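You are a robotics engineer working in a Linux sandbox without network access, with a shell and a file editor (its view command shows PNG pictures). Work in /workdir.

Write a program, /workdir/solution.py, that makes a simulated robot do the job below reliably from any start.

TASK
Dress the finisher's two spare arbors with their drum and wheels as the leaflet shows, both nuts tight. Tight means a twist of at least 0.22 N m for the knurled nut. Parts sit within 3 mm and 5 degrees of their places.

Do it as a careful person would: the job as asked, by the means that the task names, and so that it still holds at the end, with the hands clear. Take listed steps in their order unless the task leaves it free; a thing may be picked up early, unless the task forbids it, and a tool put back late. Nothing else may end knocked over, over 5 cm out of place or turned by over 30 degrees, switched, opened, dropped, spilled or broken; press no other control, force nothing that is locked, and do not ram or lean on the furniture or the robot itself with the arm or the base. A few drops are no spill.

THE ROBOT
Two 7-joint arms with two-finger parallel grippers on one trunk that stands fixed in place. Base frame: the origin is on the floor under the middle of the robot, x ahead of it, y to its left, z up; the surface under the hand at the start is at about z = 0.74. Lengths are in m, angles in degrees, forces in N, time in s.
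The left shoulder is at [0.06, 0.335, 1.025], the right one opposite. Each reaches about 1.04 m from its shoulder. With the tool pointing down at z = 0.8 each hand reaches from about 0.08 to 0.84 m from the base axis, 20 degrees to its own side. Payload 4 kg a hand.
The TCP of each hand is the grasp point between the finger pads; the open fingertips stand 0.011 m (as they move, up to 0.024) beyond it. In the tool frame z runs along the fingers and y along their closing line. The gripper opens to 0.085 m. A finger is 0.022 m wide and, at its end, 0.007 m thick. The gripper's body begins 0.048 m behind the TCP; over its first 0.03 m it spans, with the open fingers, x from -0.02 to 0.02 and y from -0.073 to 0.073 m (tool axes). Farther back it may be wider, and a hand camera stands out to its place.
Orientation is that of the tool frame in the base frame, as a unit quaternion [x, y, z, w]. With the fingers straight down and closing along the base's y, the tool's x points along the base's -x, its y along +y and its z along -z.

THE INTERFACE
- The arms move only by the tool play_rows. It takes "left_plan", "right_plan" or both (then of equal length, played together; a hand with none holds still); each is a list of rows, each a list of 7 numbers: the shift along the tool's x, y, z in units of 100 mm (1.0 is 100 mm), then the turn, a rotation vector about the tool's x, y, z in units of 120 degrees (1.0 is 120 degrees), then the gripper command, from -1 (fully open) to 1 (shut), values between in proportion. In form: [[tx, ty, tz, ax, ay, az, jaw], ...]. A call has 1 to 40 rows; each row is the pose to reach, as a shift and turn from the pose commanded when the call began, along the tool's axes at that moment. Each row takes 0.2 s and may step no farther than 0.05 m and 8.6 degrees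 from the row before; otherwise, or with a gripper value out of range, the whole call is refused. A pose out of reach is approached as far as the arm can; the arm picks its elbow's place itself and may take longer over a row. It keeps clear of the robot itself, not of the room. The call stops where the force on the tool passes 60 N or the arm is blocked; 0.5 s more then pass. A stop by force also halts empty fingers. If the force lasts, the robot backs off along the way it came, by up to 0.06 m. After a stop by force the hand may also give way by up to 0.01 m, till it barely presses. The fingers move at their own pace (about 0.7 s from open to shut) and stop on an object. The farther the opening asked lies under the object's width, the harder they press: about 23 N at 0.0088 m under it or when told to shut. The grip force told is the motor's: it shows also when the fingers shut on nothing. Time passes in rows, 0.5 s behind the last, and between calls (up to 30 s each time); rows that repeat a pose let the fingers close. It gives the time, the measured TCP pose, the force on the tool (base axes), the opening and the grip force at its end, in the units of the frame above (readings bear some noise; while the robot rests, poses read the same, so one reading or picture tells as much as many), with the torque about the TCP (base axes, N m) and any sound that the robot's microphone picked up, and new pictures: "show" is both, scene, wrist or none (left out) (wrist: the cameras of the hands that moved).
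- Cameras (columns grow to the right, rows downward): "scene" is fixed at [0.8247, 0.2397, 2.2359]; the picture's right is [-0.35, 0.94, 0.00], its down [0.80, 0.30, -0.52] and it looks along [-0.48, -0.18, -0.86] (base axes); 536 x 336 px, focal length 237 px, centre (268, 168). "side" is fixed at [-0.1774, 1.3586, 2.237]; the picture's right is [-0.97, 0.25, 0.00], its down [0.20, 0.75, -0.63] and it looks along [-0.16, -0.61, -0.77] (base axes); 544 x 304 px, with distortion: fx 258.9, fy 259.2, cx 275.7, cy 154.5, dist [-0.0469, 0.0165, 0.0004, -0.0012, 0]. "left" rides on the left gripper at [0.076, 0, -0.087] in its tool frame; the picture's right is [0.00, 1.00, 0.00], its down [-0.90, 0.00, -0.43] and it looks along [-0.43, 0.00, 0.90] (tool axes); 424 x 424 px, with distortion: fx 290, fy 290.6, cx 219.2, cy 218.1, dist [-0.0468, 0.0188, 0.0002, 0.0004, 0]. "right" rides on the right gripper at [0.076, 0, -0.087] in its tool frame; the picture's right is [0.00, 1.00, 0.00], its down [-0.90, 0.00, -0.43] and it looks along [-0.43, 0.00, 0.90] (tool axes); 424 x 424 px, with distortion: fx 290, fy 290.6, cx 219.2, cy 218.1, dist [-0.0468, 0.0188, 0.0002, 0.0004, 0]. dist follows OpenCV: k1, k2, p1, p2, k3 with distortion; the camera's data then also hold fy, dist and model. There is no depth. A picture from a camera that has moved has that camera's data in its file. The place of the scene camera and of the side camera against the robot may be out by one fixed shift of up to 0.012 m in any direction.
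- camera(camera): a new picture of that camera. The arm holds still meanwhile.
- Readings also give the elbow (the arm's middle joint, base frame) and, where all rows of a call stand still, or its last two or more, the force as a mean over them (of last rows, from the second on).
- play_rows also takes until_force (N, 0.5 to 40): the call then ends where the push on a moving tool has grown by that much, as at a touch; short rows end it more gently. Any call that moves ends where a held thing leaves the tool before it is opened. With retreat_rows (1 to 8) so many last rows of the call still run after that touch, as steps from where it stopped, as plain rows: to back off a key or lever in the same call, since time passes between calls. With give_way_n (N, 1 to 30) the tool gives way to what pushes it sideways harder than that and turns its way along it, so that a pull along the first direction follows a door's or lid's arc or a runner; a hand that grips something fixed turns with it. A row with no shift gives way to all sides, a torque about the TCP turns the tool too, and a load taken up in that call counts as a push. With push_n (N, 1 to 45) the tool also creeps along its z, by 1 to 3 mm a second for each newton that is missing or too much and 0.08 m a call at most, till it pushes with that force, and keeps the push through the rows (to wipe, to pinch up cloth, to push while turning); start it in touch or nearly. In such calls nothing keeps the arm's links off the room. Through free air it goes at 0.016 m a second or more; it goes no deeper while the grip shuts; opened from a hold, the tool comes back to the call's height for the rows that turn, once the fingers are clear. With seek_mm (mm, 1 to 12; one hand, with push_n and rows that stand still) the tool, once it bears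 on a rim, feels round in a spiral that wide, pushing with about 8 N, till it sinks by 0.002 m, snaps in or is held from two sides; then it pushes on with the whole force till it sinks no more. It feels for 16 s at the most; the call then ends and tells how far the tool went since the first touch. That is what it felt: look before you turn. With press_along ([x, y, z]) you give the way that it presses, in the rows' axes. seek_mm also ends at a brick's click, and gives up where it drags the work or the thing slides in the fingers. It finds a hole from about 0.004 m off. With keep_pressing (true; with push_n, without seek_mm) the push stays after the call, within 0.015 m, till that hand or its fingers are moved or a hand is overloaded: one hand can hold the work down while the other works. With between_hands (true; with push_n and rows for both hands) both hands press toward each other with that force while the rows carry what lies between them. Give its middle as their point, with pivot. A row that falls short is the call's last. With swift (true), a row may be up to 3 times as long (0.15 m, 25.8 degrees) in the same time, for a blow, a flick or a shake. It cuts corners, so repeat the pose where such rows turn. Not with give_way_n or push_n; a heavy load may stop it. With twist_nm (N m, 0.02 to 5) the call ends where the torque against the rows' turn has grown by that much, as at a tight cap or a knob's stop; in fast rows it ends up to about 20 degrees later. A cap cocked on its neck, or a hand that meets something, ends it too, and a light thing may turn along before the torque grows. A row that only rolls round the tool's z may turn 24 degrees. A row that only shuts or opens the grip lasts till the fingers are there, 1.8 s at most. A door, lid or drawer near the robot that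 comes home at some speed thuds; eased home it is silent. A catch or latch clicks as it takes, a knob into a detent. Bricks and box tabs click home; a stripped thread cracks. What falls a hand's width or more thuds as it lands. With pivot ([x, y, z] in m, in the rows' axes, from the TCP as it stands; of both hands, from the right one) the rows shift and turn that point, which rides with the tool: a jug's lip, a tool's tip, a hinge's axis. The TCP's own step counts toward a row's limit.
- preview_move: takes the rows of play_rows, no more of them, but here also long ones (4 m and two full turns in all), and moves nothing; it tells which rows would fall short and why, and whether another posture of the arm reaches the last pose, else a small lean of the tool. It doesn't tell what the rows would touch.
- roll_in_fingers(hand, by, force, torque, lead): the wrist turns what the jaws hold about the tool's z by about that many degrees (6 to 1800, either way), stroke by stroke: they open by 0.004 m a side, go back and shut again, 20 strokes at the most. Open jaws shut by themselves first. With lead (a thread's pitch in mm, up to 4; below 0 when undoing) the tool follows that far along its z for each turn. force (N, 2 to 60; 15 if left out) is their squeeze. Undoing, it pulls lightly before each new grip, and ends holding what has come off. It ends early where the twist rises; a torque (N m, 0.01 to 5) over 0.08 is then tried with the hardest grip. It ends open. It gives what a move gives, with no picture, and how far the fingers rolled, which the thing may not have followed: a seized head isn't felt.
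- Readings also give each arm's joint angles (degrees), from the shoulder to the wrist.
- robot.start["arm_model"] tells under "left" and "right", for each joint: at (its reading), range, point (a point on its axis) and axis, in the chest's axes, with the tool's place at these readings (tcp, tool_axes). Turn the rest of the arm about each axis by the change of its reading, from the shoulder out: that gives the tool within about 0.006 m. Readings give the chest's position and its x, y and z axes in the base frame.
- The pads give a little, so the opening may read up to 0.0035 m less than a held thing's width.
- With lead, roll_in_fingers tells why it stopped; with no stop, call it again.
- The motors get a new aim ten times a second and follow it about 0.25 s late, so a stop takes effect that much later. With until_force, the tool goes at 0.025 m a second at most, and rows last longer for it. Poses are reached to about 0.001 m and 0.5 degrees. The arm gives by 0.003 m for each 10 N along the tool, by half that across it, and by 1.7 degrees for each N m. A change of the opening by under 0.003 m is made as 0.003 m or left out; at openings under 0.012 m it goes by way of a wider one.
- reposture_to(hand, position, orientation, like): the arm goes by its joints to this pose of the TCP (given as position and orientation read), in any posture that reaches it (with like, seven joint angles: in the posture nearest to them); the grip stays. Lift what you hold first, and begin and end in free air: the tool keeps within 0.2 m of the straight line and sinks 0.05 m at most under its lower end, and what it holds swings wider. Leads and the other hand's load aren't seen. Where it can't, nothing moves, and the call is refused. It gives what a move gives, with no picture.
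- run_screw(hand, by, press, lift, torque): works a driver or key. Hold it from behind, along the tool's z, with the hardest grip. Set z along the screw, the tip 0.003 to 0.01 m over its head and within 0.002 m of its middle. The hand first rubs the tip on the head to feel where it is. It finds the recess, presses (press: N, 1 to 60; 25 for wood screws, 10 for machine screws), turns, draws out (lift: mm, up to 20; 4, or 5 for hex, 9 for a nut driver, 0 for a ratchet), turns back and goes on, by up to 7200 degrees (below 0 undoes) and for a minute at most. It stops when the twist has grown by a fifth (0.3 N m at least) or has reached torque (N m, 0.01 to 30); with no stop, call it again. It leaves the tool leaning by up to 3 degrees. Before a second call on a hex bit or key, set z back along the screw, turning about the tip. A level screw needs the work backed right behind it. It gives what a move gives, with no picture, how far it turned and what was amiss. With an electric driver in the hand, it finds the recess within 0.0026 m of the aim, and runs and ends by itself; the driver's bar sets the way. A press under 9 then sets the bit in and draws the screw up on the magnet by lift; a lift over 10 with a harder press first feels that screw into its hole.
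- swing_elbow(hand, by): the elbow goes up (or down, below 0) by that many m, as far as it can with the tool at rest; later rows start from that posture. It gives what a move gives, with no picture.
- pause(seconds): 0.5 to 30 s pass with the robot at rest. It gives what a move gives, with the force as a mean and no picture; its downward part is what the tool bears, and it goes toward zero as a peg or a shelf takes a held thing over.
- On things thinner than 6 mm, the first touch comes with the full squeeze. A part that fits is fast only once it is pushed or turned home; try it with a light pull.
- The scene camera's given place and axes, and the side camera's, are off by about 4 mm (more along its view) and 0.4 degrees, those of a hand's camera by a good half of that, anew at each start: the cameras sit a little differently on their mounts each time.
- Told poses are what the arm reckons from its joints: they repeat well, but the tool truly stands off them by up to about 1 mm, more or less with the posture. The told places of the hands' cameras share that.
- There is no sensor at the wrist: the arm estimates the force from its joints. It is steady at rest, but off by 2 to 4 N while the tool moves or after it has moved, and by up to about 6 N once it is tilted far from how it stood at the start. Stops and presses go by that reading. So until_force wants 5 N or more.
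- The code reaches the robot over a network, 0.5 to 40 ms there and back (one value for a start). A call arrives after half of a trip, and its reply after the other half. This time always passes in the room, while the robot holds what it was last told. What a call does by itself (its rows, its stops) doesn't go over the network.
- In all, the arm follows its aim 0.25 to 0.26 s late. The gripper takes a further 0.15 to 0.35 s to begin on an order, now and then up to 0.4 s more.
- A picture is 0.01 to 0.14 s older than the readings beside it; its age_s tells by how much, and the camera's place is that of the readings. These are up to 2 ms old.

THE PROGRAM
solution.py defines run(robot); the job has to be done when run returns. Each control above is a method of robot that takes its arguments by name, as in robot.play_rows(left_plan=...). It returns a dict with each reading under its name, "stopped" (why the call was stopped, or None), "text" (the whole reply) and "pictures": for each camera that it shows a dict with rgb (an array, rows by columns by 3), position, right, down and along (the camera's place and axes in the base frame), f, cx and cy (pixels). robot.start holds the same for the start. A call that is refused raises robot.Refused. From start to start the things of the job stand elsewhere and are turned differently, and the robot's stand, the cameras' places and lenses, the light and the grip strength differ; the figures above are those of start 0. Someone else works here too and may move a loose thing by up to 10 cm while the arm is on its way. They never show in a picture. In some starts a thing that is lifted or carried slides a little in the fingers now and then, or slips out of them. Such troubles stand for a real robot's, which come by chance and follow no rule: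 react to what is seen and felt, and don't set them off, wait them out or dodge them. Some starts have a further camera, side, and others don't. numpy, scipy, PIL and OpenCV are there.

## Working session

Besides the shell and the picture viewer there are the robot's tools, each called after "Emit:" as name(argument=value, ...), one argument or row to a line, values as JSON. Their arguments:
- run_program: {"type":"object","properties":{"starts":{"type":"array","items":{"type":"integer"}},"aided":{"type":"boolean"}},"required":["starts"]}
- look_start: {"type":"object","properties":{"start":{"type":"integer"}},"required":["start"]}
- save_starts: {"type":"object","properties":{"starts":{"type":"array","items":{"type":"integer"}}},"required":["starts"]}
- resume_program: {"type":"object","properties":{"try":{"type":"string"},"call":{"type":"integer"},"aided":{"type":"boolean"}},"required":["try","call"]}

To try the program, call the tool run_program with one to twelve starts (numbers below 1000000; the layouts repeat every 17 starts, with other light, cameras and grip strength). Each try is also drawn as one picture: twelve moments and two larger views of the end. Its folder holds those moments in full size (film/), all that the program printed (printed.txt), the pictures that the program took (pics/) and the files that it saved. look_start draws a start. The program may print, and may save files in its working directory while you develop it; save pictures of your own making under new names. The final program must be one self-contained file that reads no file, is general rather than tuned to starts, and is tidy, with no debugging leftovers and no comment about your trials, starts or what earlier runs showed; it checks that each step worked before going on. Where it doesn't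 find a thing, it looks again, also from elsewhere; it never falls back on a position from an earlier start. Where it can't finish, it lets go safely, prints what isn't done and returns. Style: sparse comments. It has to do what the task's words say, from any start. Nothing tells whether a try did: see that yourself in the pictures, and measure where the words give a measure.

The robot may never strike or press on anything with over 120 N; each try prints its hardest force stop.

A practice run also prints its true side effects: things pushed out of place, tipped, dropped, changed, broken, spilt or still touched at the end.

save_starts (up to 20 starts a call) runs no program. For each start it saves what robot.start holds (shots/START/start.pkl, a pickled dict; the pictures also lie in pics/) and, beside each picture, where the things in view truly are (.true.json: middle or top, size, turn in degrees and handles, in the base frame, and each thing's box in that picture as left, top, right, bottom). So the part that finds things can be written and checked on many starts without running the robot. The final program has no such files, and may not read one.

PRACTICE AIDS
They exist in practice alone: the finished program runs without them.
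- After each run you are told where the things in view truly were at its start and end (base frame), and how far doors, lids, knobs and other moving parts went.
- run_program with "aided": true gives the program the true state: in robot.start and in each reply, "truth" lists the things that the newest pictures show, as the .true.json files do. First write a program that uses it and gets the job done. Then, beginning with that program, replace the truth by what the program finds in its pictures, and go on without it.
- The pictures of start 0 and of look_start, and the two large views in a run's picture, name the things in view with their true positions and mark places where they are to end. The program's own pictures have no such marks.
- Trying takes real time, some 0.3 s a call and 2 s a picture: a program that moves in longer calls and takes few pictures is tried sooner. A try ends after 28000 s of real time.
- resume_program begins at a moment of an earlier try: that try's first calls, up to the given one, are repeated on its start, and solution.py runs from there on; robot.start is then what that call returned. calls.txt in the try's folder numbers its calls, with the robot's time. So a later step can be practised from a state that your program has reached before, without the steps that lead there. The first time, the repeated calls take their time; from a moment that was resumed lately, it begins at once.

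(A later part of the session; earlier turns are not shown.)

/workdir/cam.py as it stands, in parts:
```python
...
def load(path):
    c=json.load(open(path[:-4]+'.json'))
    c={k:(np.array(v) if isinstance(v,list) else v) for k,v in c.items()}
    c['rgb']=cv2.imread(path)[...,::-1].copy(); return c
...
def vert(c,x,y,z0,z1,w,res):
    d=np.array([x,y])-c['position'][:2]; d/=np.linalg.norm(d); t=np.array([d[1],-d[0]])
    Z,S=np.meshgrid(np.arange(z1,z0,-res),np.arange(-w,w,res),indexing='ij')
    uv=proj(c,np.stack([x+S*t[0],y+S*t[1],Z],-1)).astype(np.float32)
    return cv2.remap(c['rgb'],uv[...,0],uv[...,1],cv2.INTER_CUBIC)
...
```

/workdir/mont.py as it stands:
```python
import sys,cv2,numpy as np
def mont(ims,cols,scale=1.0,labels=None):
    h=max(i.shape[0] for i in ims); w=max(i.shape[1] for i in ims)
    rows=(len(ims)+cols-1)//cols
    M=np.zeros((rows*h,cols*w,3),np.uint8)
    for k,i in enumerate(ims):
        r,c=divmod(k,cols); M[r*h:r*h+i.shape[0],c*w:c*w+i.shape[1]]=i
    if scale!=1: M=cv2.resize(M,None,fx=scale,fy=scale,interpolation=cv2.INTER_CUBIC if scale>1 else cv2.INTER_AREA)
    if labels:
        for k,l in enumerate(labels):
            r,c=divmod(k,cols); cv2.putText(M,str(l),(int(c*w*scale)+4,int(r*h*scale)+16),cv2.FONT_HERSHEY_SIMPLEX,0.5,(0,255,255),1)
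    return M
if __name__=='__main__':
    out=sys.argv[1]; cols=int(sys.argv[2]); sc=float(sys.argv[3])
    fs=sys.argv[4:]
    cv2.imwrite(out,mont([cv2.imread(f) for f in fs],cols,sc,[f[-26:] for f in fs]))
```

```bash
cd /workdir
python3 - <<'E'
import pickle,cv2,numpy as np
from mont import mont
from cam import *
ims=[]
for s in (18,20,22,25):
    rec=pickle.load(open(f'runs/011_start{s}/rec.pkl','rb'))
    ims+=[list(r[1].values())[0]['rgb'][...,::-1] for r in rec if r[0]=='survey']
cv2.imwrite('v/a.png',mont(ims,6,0.66))
rec=pickle.load(open(f'runs/011_start17/rec.pkl','rb')); ims=[]
for r in rec:
    if r[0]=='hand':
        c=r[1]['left']; p=r[3]['right_position']; res=0.0006
        im=vert(c,p[0],p[1],p[2]-0.04,p[2]+0.2,0.12,res)[...,::-1].copy(); im=np.clip((im/255.)**0.6*255,0,255).astype(np.uint8)
        for z in np.arange(-0.02,0.2,0.02): cv2.putText(im,'-%.2f'%z,(0,int((0.2-z)/res)+4),0,0.4,(0,255,255))
        for s in np.arange(-0.12,0.12,0.02): cv2.line(im,(int((s+.12)/res),0),(int((s+.12)/res),400),(0,160,160))
        ims.append(im)
cv2.imwrite('v/b.png',mont(ims,3))
E
```

```text
(no output)
```

View /workdir/v/a.png

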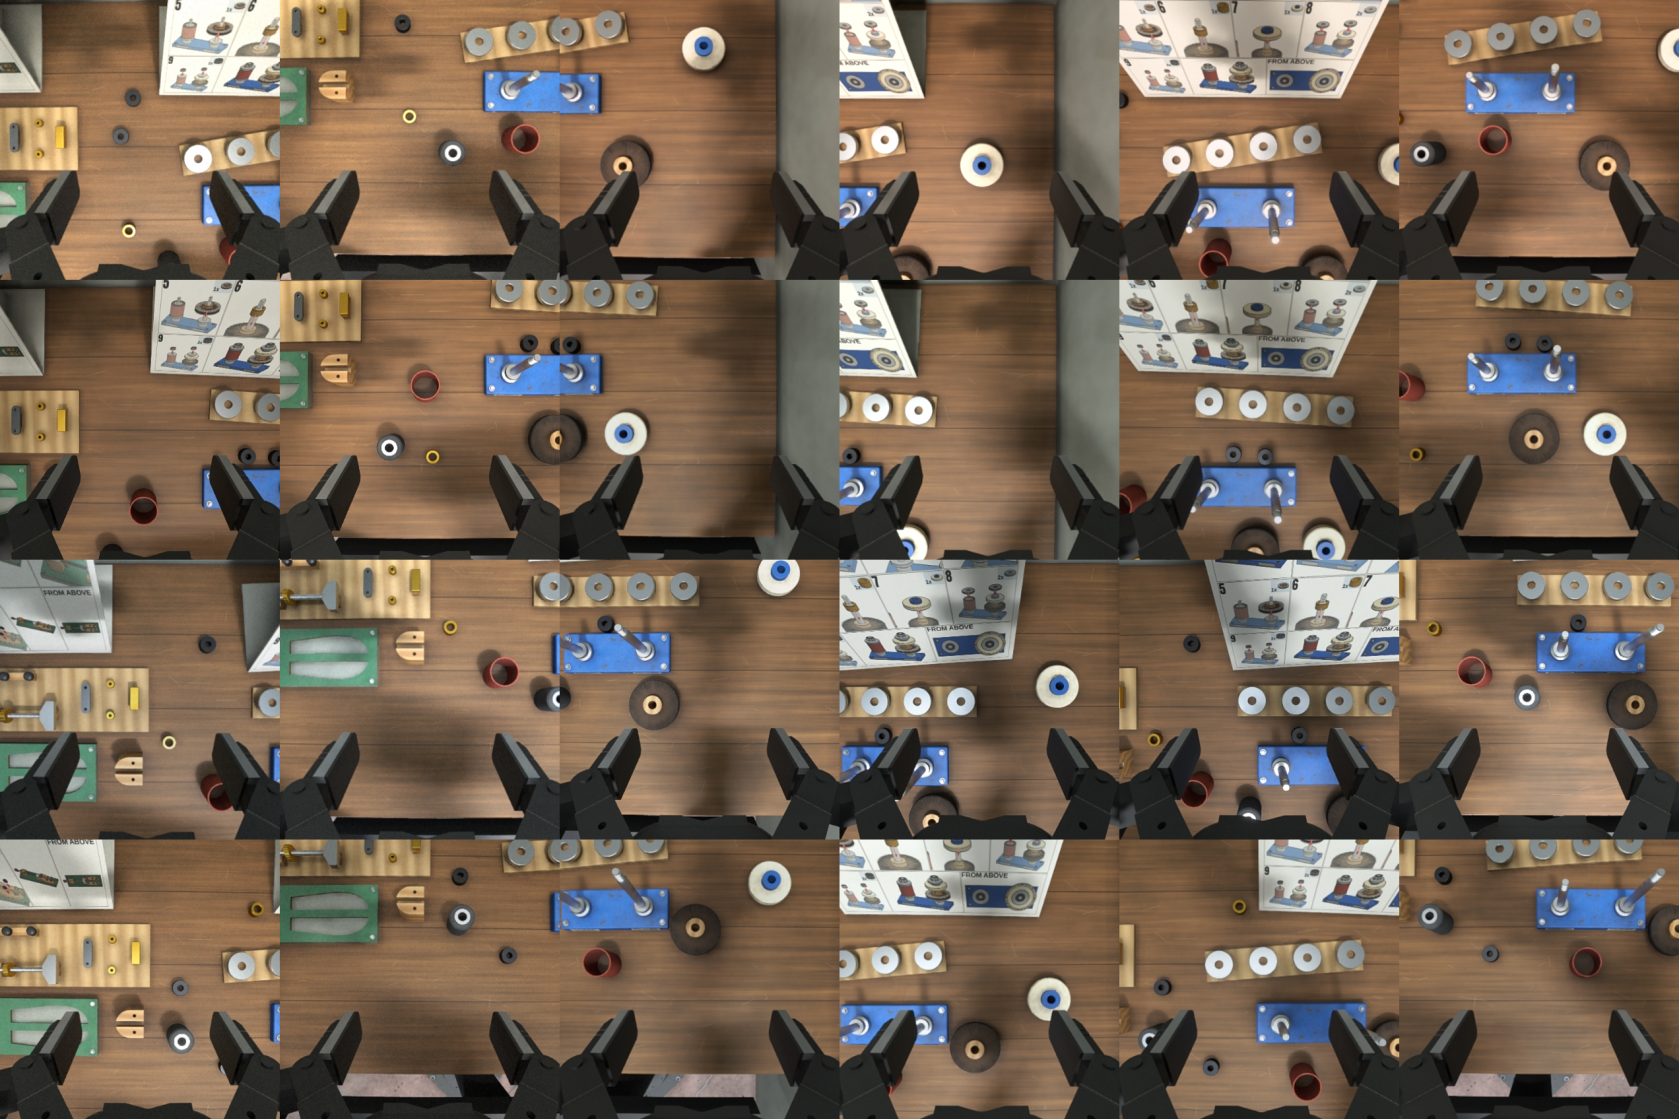

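View /workdir/v/b.png

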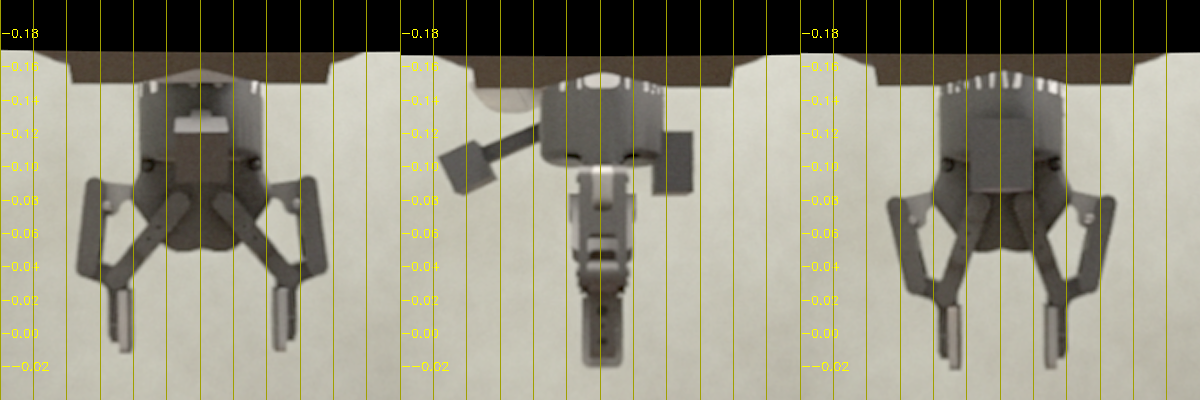

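```bash
cd /workdir && ls && cat lib1.py && cat cam.py && cat mont.py
```

```text
cam.py
exp1.py
lib0.py
lib1.py
mont.py
pics
runs
shots
solution.py
start0
v
import numpy as np, cv2
from scipy.spatial.transform import Rotation as Rot
TABLE=0.74
DOWN = np.diag([-1., 1, -1])
def attitude(yaw, tilt=0.):
    return Rot.from_euler('ZY', [yaw, -tilt], degrees=True).as_matrix() @ DOWN
def tip(gap): return 0.011+0.053*(np.sqrt(1-(gap/0.114-0.089)**2)-0.754)
class Hand:
    def __init__(s, robot, name):
        s.robot, s.name = robot, name; s.side = 1 if name=='left' else -1
        s.yaw=0.; s.jaw=-1.; s.sync(robot.start)
    def sync(s,o,near=None):
        s.o=o; s.p=np.array(o[s.name+'_position'],float); s.R=Rot.from_quat(o[s.name+'_orientation']).as_matrix()
        y=np.degrees(np.arctan2(-s.R[0,1],s.R[1,1])); near=s.yaw if near is None else near
        s.yaw=near+(y-near+180)%360-180; s.tilt=np.degrees(np.arctan2(-s.R[2,0],-s.R[2,2]))
        s.gap=o[s.name+'_finger_gap']; s.F=np.array(o[s.name+'_wrist_force']); return o
    def go(s,p=None,yaw=None,tilt=None,gap=None,step=0.04,hold=0,**kw):
        p=s.p if p is None else np.array(p,float); yaw=s.yaw if yaw is None else yaw; tilt=s.tilt if tilt is None else tilt
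        if gap is not None: s.jaw=float(np.clip(1-2*gap/0.085,-1,1))
        if abs(yaw-s.yaw)>160: s.go((p+s.p)/2,(yaw+s.yaw)/2,(tilt+s.tilt)/2)
        n=max(1,int(np.ceil(max(np.linalg.norm(p-s.p)/step,np.hypot(yaw-s.yaw,tilt-s.tilt)/7.5))))
        rows=[]
        for k in range(1,n+1):
            f=k/n; R=attitude(s.yaw+f*(yaw-s.yaw),s.tilt+f*(tilt-s.tilt))
            rows.append([*(s.R.T@(p-s.p)*f*10),*(Rot.from_matrix(s.R.T@R).as_rotvec(degrees=True)/120),s.jaw])
        rows+=[rows[-1]]*hold
        o=s.sync(s.robot.play_rows(**{s.name+'_plan':np.array(rows).tolist()},**kw),yaw)
        ex={k[:30]:str(v)[:70] for k,v in o.items() if k not in STD and v is not None and 'mean' not in k and not k.startswith('stopped ')}
        if ex: print('   !',s.name,ex)
        return o
    def grip(s,gap,**kw):
        s.jaw=float(np.clip(1-2*gap/0.085,-1,1))
        o=s.sync(s.robot.play_rows(**{s.name+'_plan':[[0,0,0,0,0,0,s.jaw]]*2},**kw))
        ex={k[:30]:str(v)[:70] for k,v in o.items() if k not in STD and v is not None and 'mean' not in k and not k.startswith('stopped ')}
        if ex: print('   !',s.name,ex)
        return o
    def home(s,p,yaw):
        like=[17,20,0,85,0,75,180+s.side*-yaw] if s.side<0 else [-10,20,0,85,0,75,180-yaw]
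        s.sync(s.robot.reposture_to(hand=s.name,position=list(p),orientation=Rot.from_matrix(attitude(yaw)).as_quat().tolist(),like=like),yaw)
        print(s.name,s.o['t'],s.o[s.name+'_joint angles'],s.o[s.name+'_elbow'],s.o['stopped'])
STD={'text','t','chest position','chest axes','truth','pictures'}|{h+k for h in('left','right') for k in('_position','_orientation','_wrist_force','_moment','_finger_gap','_finger_force','_joint angles','_elbow'," joints allow a turn about the tool's z of")}
np.set_printoptions(precision=4,suppress=True)
import json,cv2,numpy as np
def load(path):
    c=json.load(open(path[:-4]+'.json'))
    c={k:(np.array(v) if isinstance(v,list) else v) for k,v in c.items()}
    c['rgb']=cv2.imread(path)[...,::-1].copy(); return c
def proj(c,P):
    P=np.asarray(P,float); M=np.array([c['right'],c['down'],c['along']])
    q=(P-c['position'])@M.T; x=q[...,0]/q[...,2]; y=q[...,1]/q[...,2]
    k1,k2,p1,p2,k3=c.get('dist',np.zeros(5)); r2=x*x+y*y; g=1+k1*r2+k2*r2*r2+k3*r2**3
    xd=x*g+2*p1*x*y+p2*(r2+2*x*x); yd=y*g+p1*(r2+2*y*y)+2*p2*x*y
    return np.stack([c['f']*xd+c['cx'],c.get('fy',c['f'])*yd+c['cy']],-1)
def ray(c,uv):
    K=np.array([[c['f'],0,c['cx']],[0,c.get('fy',c['f']),c['cy']],[0,0,1]])
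    n=cv2.undistortPoints(np.array(uv,float).reshape(-1,1,2),K,np.array(c.get('dist',np.zeros(5)),float)).reshape(-1,2)
    d=n[:,:1]*c['right']+n[:,1:]*c['down']+c['along']; return d/np.linalg.norm(d,axis=1,keepdims=True)
def onz(c,uv,z):
    d=ray(c,uv); return c['position']+d*((z-c['position'][2])/d[:,2:])
def rect(c,x0,x1,y0,y1,z,res):
    X,Y=np.meshgrid(np.arange(x1,x0,-res),np.arange(y1,y0,-res),indexing='ij')
    uv=proj(c,np.stack([X,Y,np.full_like(X,z)],-1)).astype(np.float32)
    return cv2.remap(c['rgb'],uv[...,0],uv[...,1],cv2.INTER_CUBIC)
def vert(c,x,y,z0,z1,w,res):
    d=np.array([x,y])-c['position'][:2]; d/=np.linalg.norm(d); t=np.array([d[1],-d[0]])
    Z,S=np.meshgrid(np.arange(z1,z0,-res),np.arange(-w,w,res),indexing='ij')
    uv=proj(c,np.stack([x+S*t[0],y+S*t[1],Z],-1)).astype(np.float32)
    return cv2.remap(c['rgb'],uv[...,0],uv[...,1],cv2.INTER_CUBIC)
def overlay(c,circles,ctr,half,sc):
    u=proj(c,ctr); M=np.array([[sc,0,sc*(half-u[0])],[0,sc,sc*(half-u[1])]])
    im=cv2.warpAffine(c['rgb'][...,::-1].copy(),M,(int(2*half*sc),)*2,flags=cv2.INTER_CUBIC)
    a=np.linspace(0,2*np.pi,48,endpoint=False)
    for (x,y,z,r) in circles:
        p=proj(c,np.stack([x+r*np.cos(a),y+r*np.sin(a),z+0*a],-1))@M[:,:2].T+M[:,2]
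        for q in p: cv2.circle(im,(int(q[0]*16),int(q[1]*16)),12,(0,255,0),-1,cv2.LINE_AA,4)
    return im
import sys,cv2,numpy as np
def mont(ims,cols,scale=1.0,labels=None):
    h=max(i.shape[0] for i in ims); w=max(i.shape[1] for i in ims)
    rows=(len(ims)+cols-1)//cols
    M=np.zeros((rows*h,cols*w,3),np.uint8)
    for k,i in enumerate(ims):
        r,c=divmod(k,cols); M[r*h:r*h+i.shape[0],c*w:c*w+i.shape[1]]=i
    if scale!=1: M=cv2.resize(M,None,fx=scale,fy=scale,interpolation=cv2.INTER_CUBIC if scale>1 else cv2.INTER_AREA)
    if labels:
        for k,l in enumerate(labels):
            r,c=divmod(k,cols); cv2.putText(M,str(l),(int(c*w*scale)+4,int(r*h*scale)+16),cv2.FONT_HERSHEY_SIMPLEX,0.5,(0,255,255),1)
    return M
if __name__=='__main__':
    out=sys.argv[1]; cols=int(sys.argv[2]); sc=float(sys.argv[3])
    fs=sys.argv[4:]
    cv2.imwrite(out,mont([cv2.imread(f) for f in fs],cols,sc,[f[-26:] for f in fs]))
```

```bash
cd /workdir && cat exp1.py && cat solution.py && ls runs runs/011_start17 && cat shots/0/pics/000_right.true.json | head -80
```

```text
def tr(o,name,near):
    c=[t for t in o['truth'] if name in t['name']]
    if not c: return None
    t=min(c,key=lambda t:np.linalg.norm(np.array(t['centre'][:2])-near[:2])); return t['centre'],t['tilt'],t['yaw']
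def pick(H,name,xy,ztip,w,yaw,tilt=0):
    xy=np.array(xy); z=attitude(yaw,tilt)[:,2]
    g=np.r_[xy,ztip+0.011*abs(np.sin(np.radians(tilt)))]-z*tip(w)
    H.go([*H.p[:2],0.96]); o=H.go([*(g[:2]-z[:2]*0.05),0.95],yaw,tilt,gap=min(0.085,w+0.016)); 
    o=H.go(g-z*0.06,yaw,tilt,show='wrist'); print(name,'truth',tr(o,name,xy))
    H.go(g,yaw,tilt,step=0.02,hold=1); F=H.F; H.grip(w-0.012); o=H.grip(w-0.012,show='wrist')
    print(' gap',H.gap,o[H.name+'_finger_force'],F,H.F,H.p-g)
    off=np.r_[xy,0]-H.p; off=Rot.from_euler('z',-yaw,degrees=True).apply(off)
    H.go(H.p+[0,0,0.05],yaw,tilt,step=0.02); H.go([*(H.p[:2]-[0.03,0]),0.96],yaw,tilt); print(' gap',H.gap)
    return off
def put(H,name,xy,off,z0,ztop,zseat,w,yaw,tilt=0,zmin=0,force=8):
    o2=Rot.from_euler('z',yaw,degrees=True).apply(off); P=lambda z:np.r_[xy,z0*0+z-z0]-o2
    H.go([*P(0)[:2],0.96],yaw,tilt); H.go(P(ztop+0.004),yaw,tilt,hold=2); o=H.go(P(ztop+0.004),yaw,tilt,hold=2,show='wrist'); print(' above',tr(o,name,xy),H.F,H.p-P(ztop+0.004))
    e=P(zseat-0.003); e[2]=max(e[2],zmin)
    o=H.go(e,yaw,tilt,step=0.005,until_force=force,show='wrist'); print(' down',tr(o,name,xy),H.F,H.p-P(zseat))
def letgo(H,name,xy,w):
    H.grip(min(0.085,w+0.016)); H.grip(min(0.085,w+0.016)); z=H.R[:,2]
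    o=H.go(H.p-z*0.04+[0,0,0.02],show='wrist'); print(' left',tr(o,name,xy),o['t'])
import numpy as np, cv2
from scipy.spatial.transform import Rotation as Rot
TABLE=0.74
DOWN = np.diag([-1., 1, -1])
def attitude(yaw, tilt=0.):
    return Rot.from_euler('ZY', [yaw, -tilt], degrees=True).as_matrix() @ DOWN
def tip(gap): return 0.011+0.053*(np.sqrt(1-(gap/0.114-0.089)**2)-0.754)
class Hand:
    def __init__(s, robot, name):
        s.robot, s.name = robot, name; s.side = 1 if name=='left' else -1
        s.yaw=0.; s.jaw=-1.; s.sync(robot.start)
    def sync(s,o,near=None):
        s.o=o; s.p=np.array(o[s.name+'_position'],float); s.R=Rot.from_quat(o[s.name+'_orientation']).as_matrix()
        y=np.degrees(np.arctan2(-s.R[0,1],s.R[1,1])); near=s.yaw if near is None else near
        s.yaw=near+(y-near+180)%360-180; s.tilt=np.degrees(np.arctan2(-s.R[2,0],-s.R[2,2]))
        s.gap=o[s.name+'_finger_gap']; s.F=np.array(o[s.name+'_wrist_force']); return o
    def go(s,p=None,yaw=None,tilt=None,gap=None,step=0.04,hold=0,**kw):
        p=s.p if p is None else np.array(p,float); yaw=s.yaw if yaw is None else yaw; tilt=s.tilt if tilt is None else tilt
        if gap is not None: s.jaw=float(np.clip(1-2*gap/0.085,-1,1))
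        if abs(yaw-s.yaw)>160: s.go((p+s.p)/2,(yaw+s.yaw)/2,(tilt+s.tilt)/2)
        n=max(1,int(np.ceil(max(np.linalg.norm(p-s.p)/step,np.hypot(yaw-s.yaw,tilt-s.tilt)/7.5))))
        rows=[]
        for k in range(1,n+1):
            f=k/n; R=attitude(s.yaw+f*(yaw-s.yaw),s.tilt+f*(tilt-s.tilt))
            rows.append([*(s.R.T@(p-s.p)*f*10),*(Rot.from_matrix(s.R.T@R).as_rotvec(degrees=True)/120),s.jaw])
        rows+=[rows[-1]]*hold
        o=s.sync(s.robot.play_rows(**{s.name+'_plan':np.array(rows).tolist()},**kw),yaw)
        ex={k[:30]:str(v)[:70] for k,v in o.items() if k not in STD and v is not None and 'mean' not in k and not k.startswith('stopped ')}
        if ex: print('   !',s.name,ex)
        return o
    def grip(s,gap,**kw):
        s.jaw=float(np.clip(1-2*gap/0.085,-1,1))
        o=s.sync(s.robot.play_rows(**{s.name+'_plan':[[0,0,0,0,0,0,s.jaw]]*2},**kw))
        ex={k[:30]:str(v)[:70] for k,v in o.items() if k not in STD and v is not None and 'mean' not in k and not k.startswith('stopped ')}
        if ex: print('   !',s.name,ex)
        return o
    def home(s,p,yaw):
        like=[17,20,0,85,0,75,180+s.side*-yaw] if s.side<0 else [-10,20,0,85,0,75,180-yaw]
        s.sync(s.robot.reposture_to(hand=s.name,position=list(p),orientation=Rot.from_matrix(attitude(yaw)).as_quat().tolist(),like=like),yaw)
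        print(s.name,s.o['t'],s.o[s.name+'_joint angles'],s.o[s.name+'_elbow'],s.o['stopped'])
STD={'text','t','chest position','chest axes','truth','pictures'}|{h+k for h in('left','right') for k in('_position','_orientation','_wrist_force','_moment','_finger_gap','_finger_force','_joint angles','_elbow'," joints allow a turn about the tool's z of")}
np.set_printoptions(precision=4,suppress=True)
import pickle
def run(robot):
    L=Hand(robot,'left'); R=Hand(robot,'right'); rec=[]
    def keep(o,tag): rec.append((tag,o['pictures'],o['truth'],{k:o[k] for k in o if k.startswith(('left_','right_'))}))
    L.home([0.42,0.34,1.04],150); R.home([0.42,-0.34,1.04],-150)
    for x,y in ((0.66,0.24),(0.42,0.24)): keep(L.go([x,y,1.04],180,-25,hold=1,show='wrist'),'survey')
    L.go([0.35,0.45,1.1],150,0)
    for x,y in ((0.42,-0.34),(0.66,-0.34),(0.66,-0.05),(0.42,-0.05)): keep(R.go([x,y,1.04],-180,-25,hold=1,show='wrist'),'survey')
    hb=[t for r in rec for t in r[2] if t['name']=='heel block'][0]['centre']
    for dy,zt,yaws in ((-0.065,0.889,(-30,-110,-190,-270)),(0.065,0.859,(-270,-190,-110,-30))):
        for yaw in yaws:
            keep(R.go([hb[0]-0.005,hb[1]-0.42+dy,0.93 if dy<0 else 0.92],yaw,0,hold=2,show='wrist'),'arbor')
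    print(R.o['right_joint angles'],R.o['right_elbow'])
    if abs(hb[0]-0.61)<0.001 and abs(hb[1]-0.32)<0.001:
        R.go([0.5,-0.14,1.05],-90,0)
        L.go([0.5,0.12,1.1],270,45)
        for yaw in (-90,-180,-270):
            R.go(yaw=yaw,gap=0.05 if yaw==-270 else 0.085,hold=3); keep(L.go([0.5,0.12,1.1],270,45,show='wrist'),'hand')
    pickle.dump(rec,open('rec.pkl','wb'))
    print(' '*1900)
runs:
002_start0
003_start0
004_start2
005_start0
006_start0
007_start0
008_start0
009_start0
010_start0
011_start17
011_start18
011_start19
011_start20
011_start21
011_start22
011_start23
011_start24
011_start25

runs/011_start17:
calls.txt
film
film.png
pics
printed.txt
rec.pkl
solution.py
{"time_s": 0.0, "things": [{"name": "steel flange", "centre": [0.683, 0.035, 0.76], "size": [0.058, 0.058, 0.008], "yaw": -89.0, "tilt": 0, "foot_top_z": [0.756, 0.764], "box": [364, 245, 401, 277]}, {"name": "rubber drum", "centre": [0.449, -0.065, 0.765], "size": [0.05, 0.05, 0.05], "yaw": -149.0, "tilt": 0, "foot_top_z": [0.74, 0.79], "box": [326, 88, 381, 133]}, {"name": "sanding sleeve", "centre": [0.461, 0.137, 0.765], "size": [0.056, 0.056, 0.05], "yaw": -77.0, "tilt": 0, "foot_top_z": [0.74, 0.789]}, {"name": "steel flange", "centre": [0.685, -0.055, 0.76], "size": [0.058, 0.058, 0.008], "yaw": -89.0, "tilt": 0, "foot_top_z": [0.756, 0.764], "box": [310, 246, 347, 277]}, {"name": "steel flange", "centre": [0.686, -0.145, 0.76], "size": [0.058, 0.058, 0.008], "yaw": -89.0, "tilt": 0, "foot_top_z": [0.756, 0.764], "box": [255, 248, 291, 279]}, {"name": "brush wheel", "centre": [0.475, -0.335, 0.757], "size": [0.104, 0.104, 0.034], "yaw": 150.0, "tilt": 0, "foot_top_z": [0.74, 0.774], "box": [101, 86, 184, 169]}, {"name": "brass spacer", "centre": [0.591, 0.101, 0.747], "size": [0.028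, 0.028, 0.014], "yaw": -165.0, "tilt": 0, "foot_top_z": [0.74, 0.754], "box": [422, 198, 442, 217]}, {"name": "felt wheel", "centre": [0.693, -0.413, 0.756], "size": [0.088, 0.088, 0.032], "yaw": 162.0, "tilt": 0, "foot_top_z": [0.74, 0.772], "box": [84, 240, 139, 288]}, {"name": "steel flange", "centre": [0.687, -0.235, 0.76], "size": [0.058, 0.058, 0.008], "yaw": -89.0, "tilt": 0, "foot_top_z": [0.756, 0.764], "box": [200, 247, 236, 279]}, {"name": "knurled nut", "centre": [0.64, 0.251, 0.747], "size": [0.034, 0.034, 0.014], "yaw": -89.0, "tilt": 0, "foot_top_z": [0.74, 0.754]}, {"name": "knurled nut", "centre": [0.839, 0.063, 0.747], "size": [0.034, 0.034, 0.014], "yaw": 129.0, "tilt": 0, "foot_top_z": [0.74, 0.754]}, {"name": "flange board", "centre": [0.685, -0.1, 0.748], "size": [0.335, 0.066, 0.016], "yaw": -89.0, "tilt": 0, "foot_top_z": [0.74, 0.756], "box": [199, 239, 402, 276]}, {"name": "heel block", "centre": [0.61, 0.32, 0.763], "size": [0.054, 0.054, 0.046], "yaw": -90.0, "tilt": 0, "foot_top_z": [0.74, 0.786]}]}
```

View /workdir/start0/pics/000_right.png

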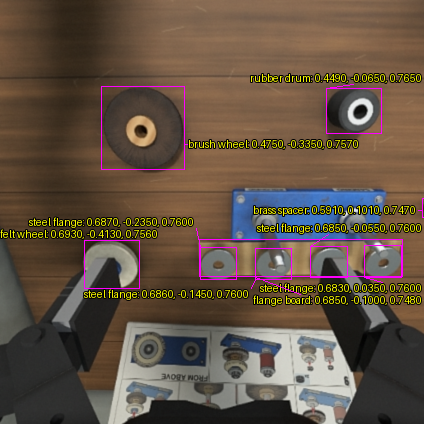

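```bash
cd /workdir && cat > dev.py <<'EOF'
import pickle, numpy as np, cv2, glob
from mont import mont
def rec(s):
    return pickle.load(open(glob.glob(f'/workdir/runs/011_start{s}/rec.pkl')[0],'rb'))
EOF
python3 -c "
from dev import *
for grp,name in (((17,18,19),'a'),((20,21,22),'b'),((23,24,25),'c')):
    ims=[]
    for s in grp:
        r=rec(s)
        for tag,p,t,o in r:
            if tag=='survey':
                for k,c in p.items(): ims.append(c['rgb'][...,::-1])
    print(len(ims), list(p.values())[0].keys())
    cv2.imwrite(f'v/sv_{name}.png',mont(ims,6,0.75))
"
```

```text
18 dict_keys(['position', 'right', 'down', 'along', 'f', 'cx', 'cy', 'fy', 'dist', 'model', 'age_s', 'rgb'])
18 dict_keys(['position', 'right', 'down', 'along', 'f', 'cx', 'cy', 'fy', 'dist', 'model', 'age_s', 'rgb'])
18 dict_keys(['position', 'right', 'down', 'along', 'f', 'cx', 'cy', 'fy', 'dist', 'model', 'age_s', 'rgb'])
```

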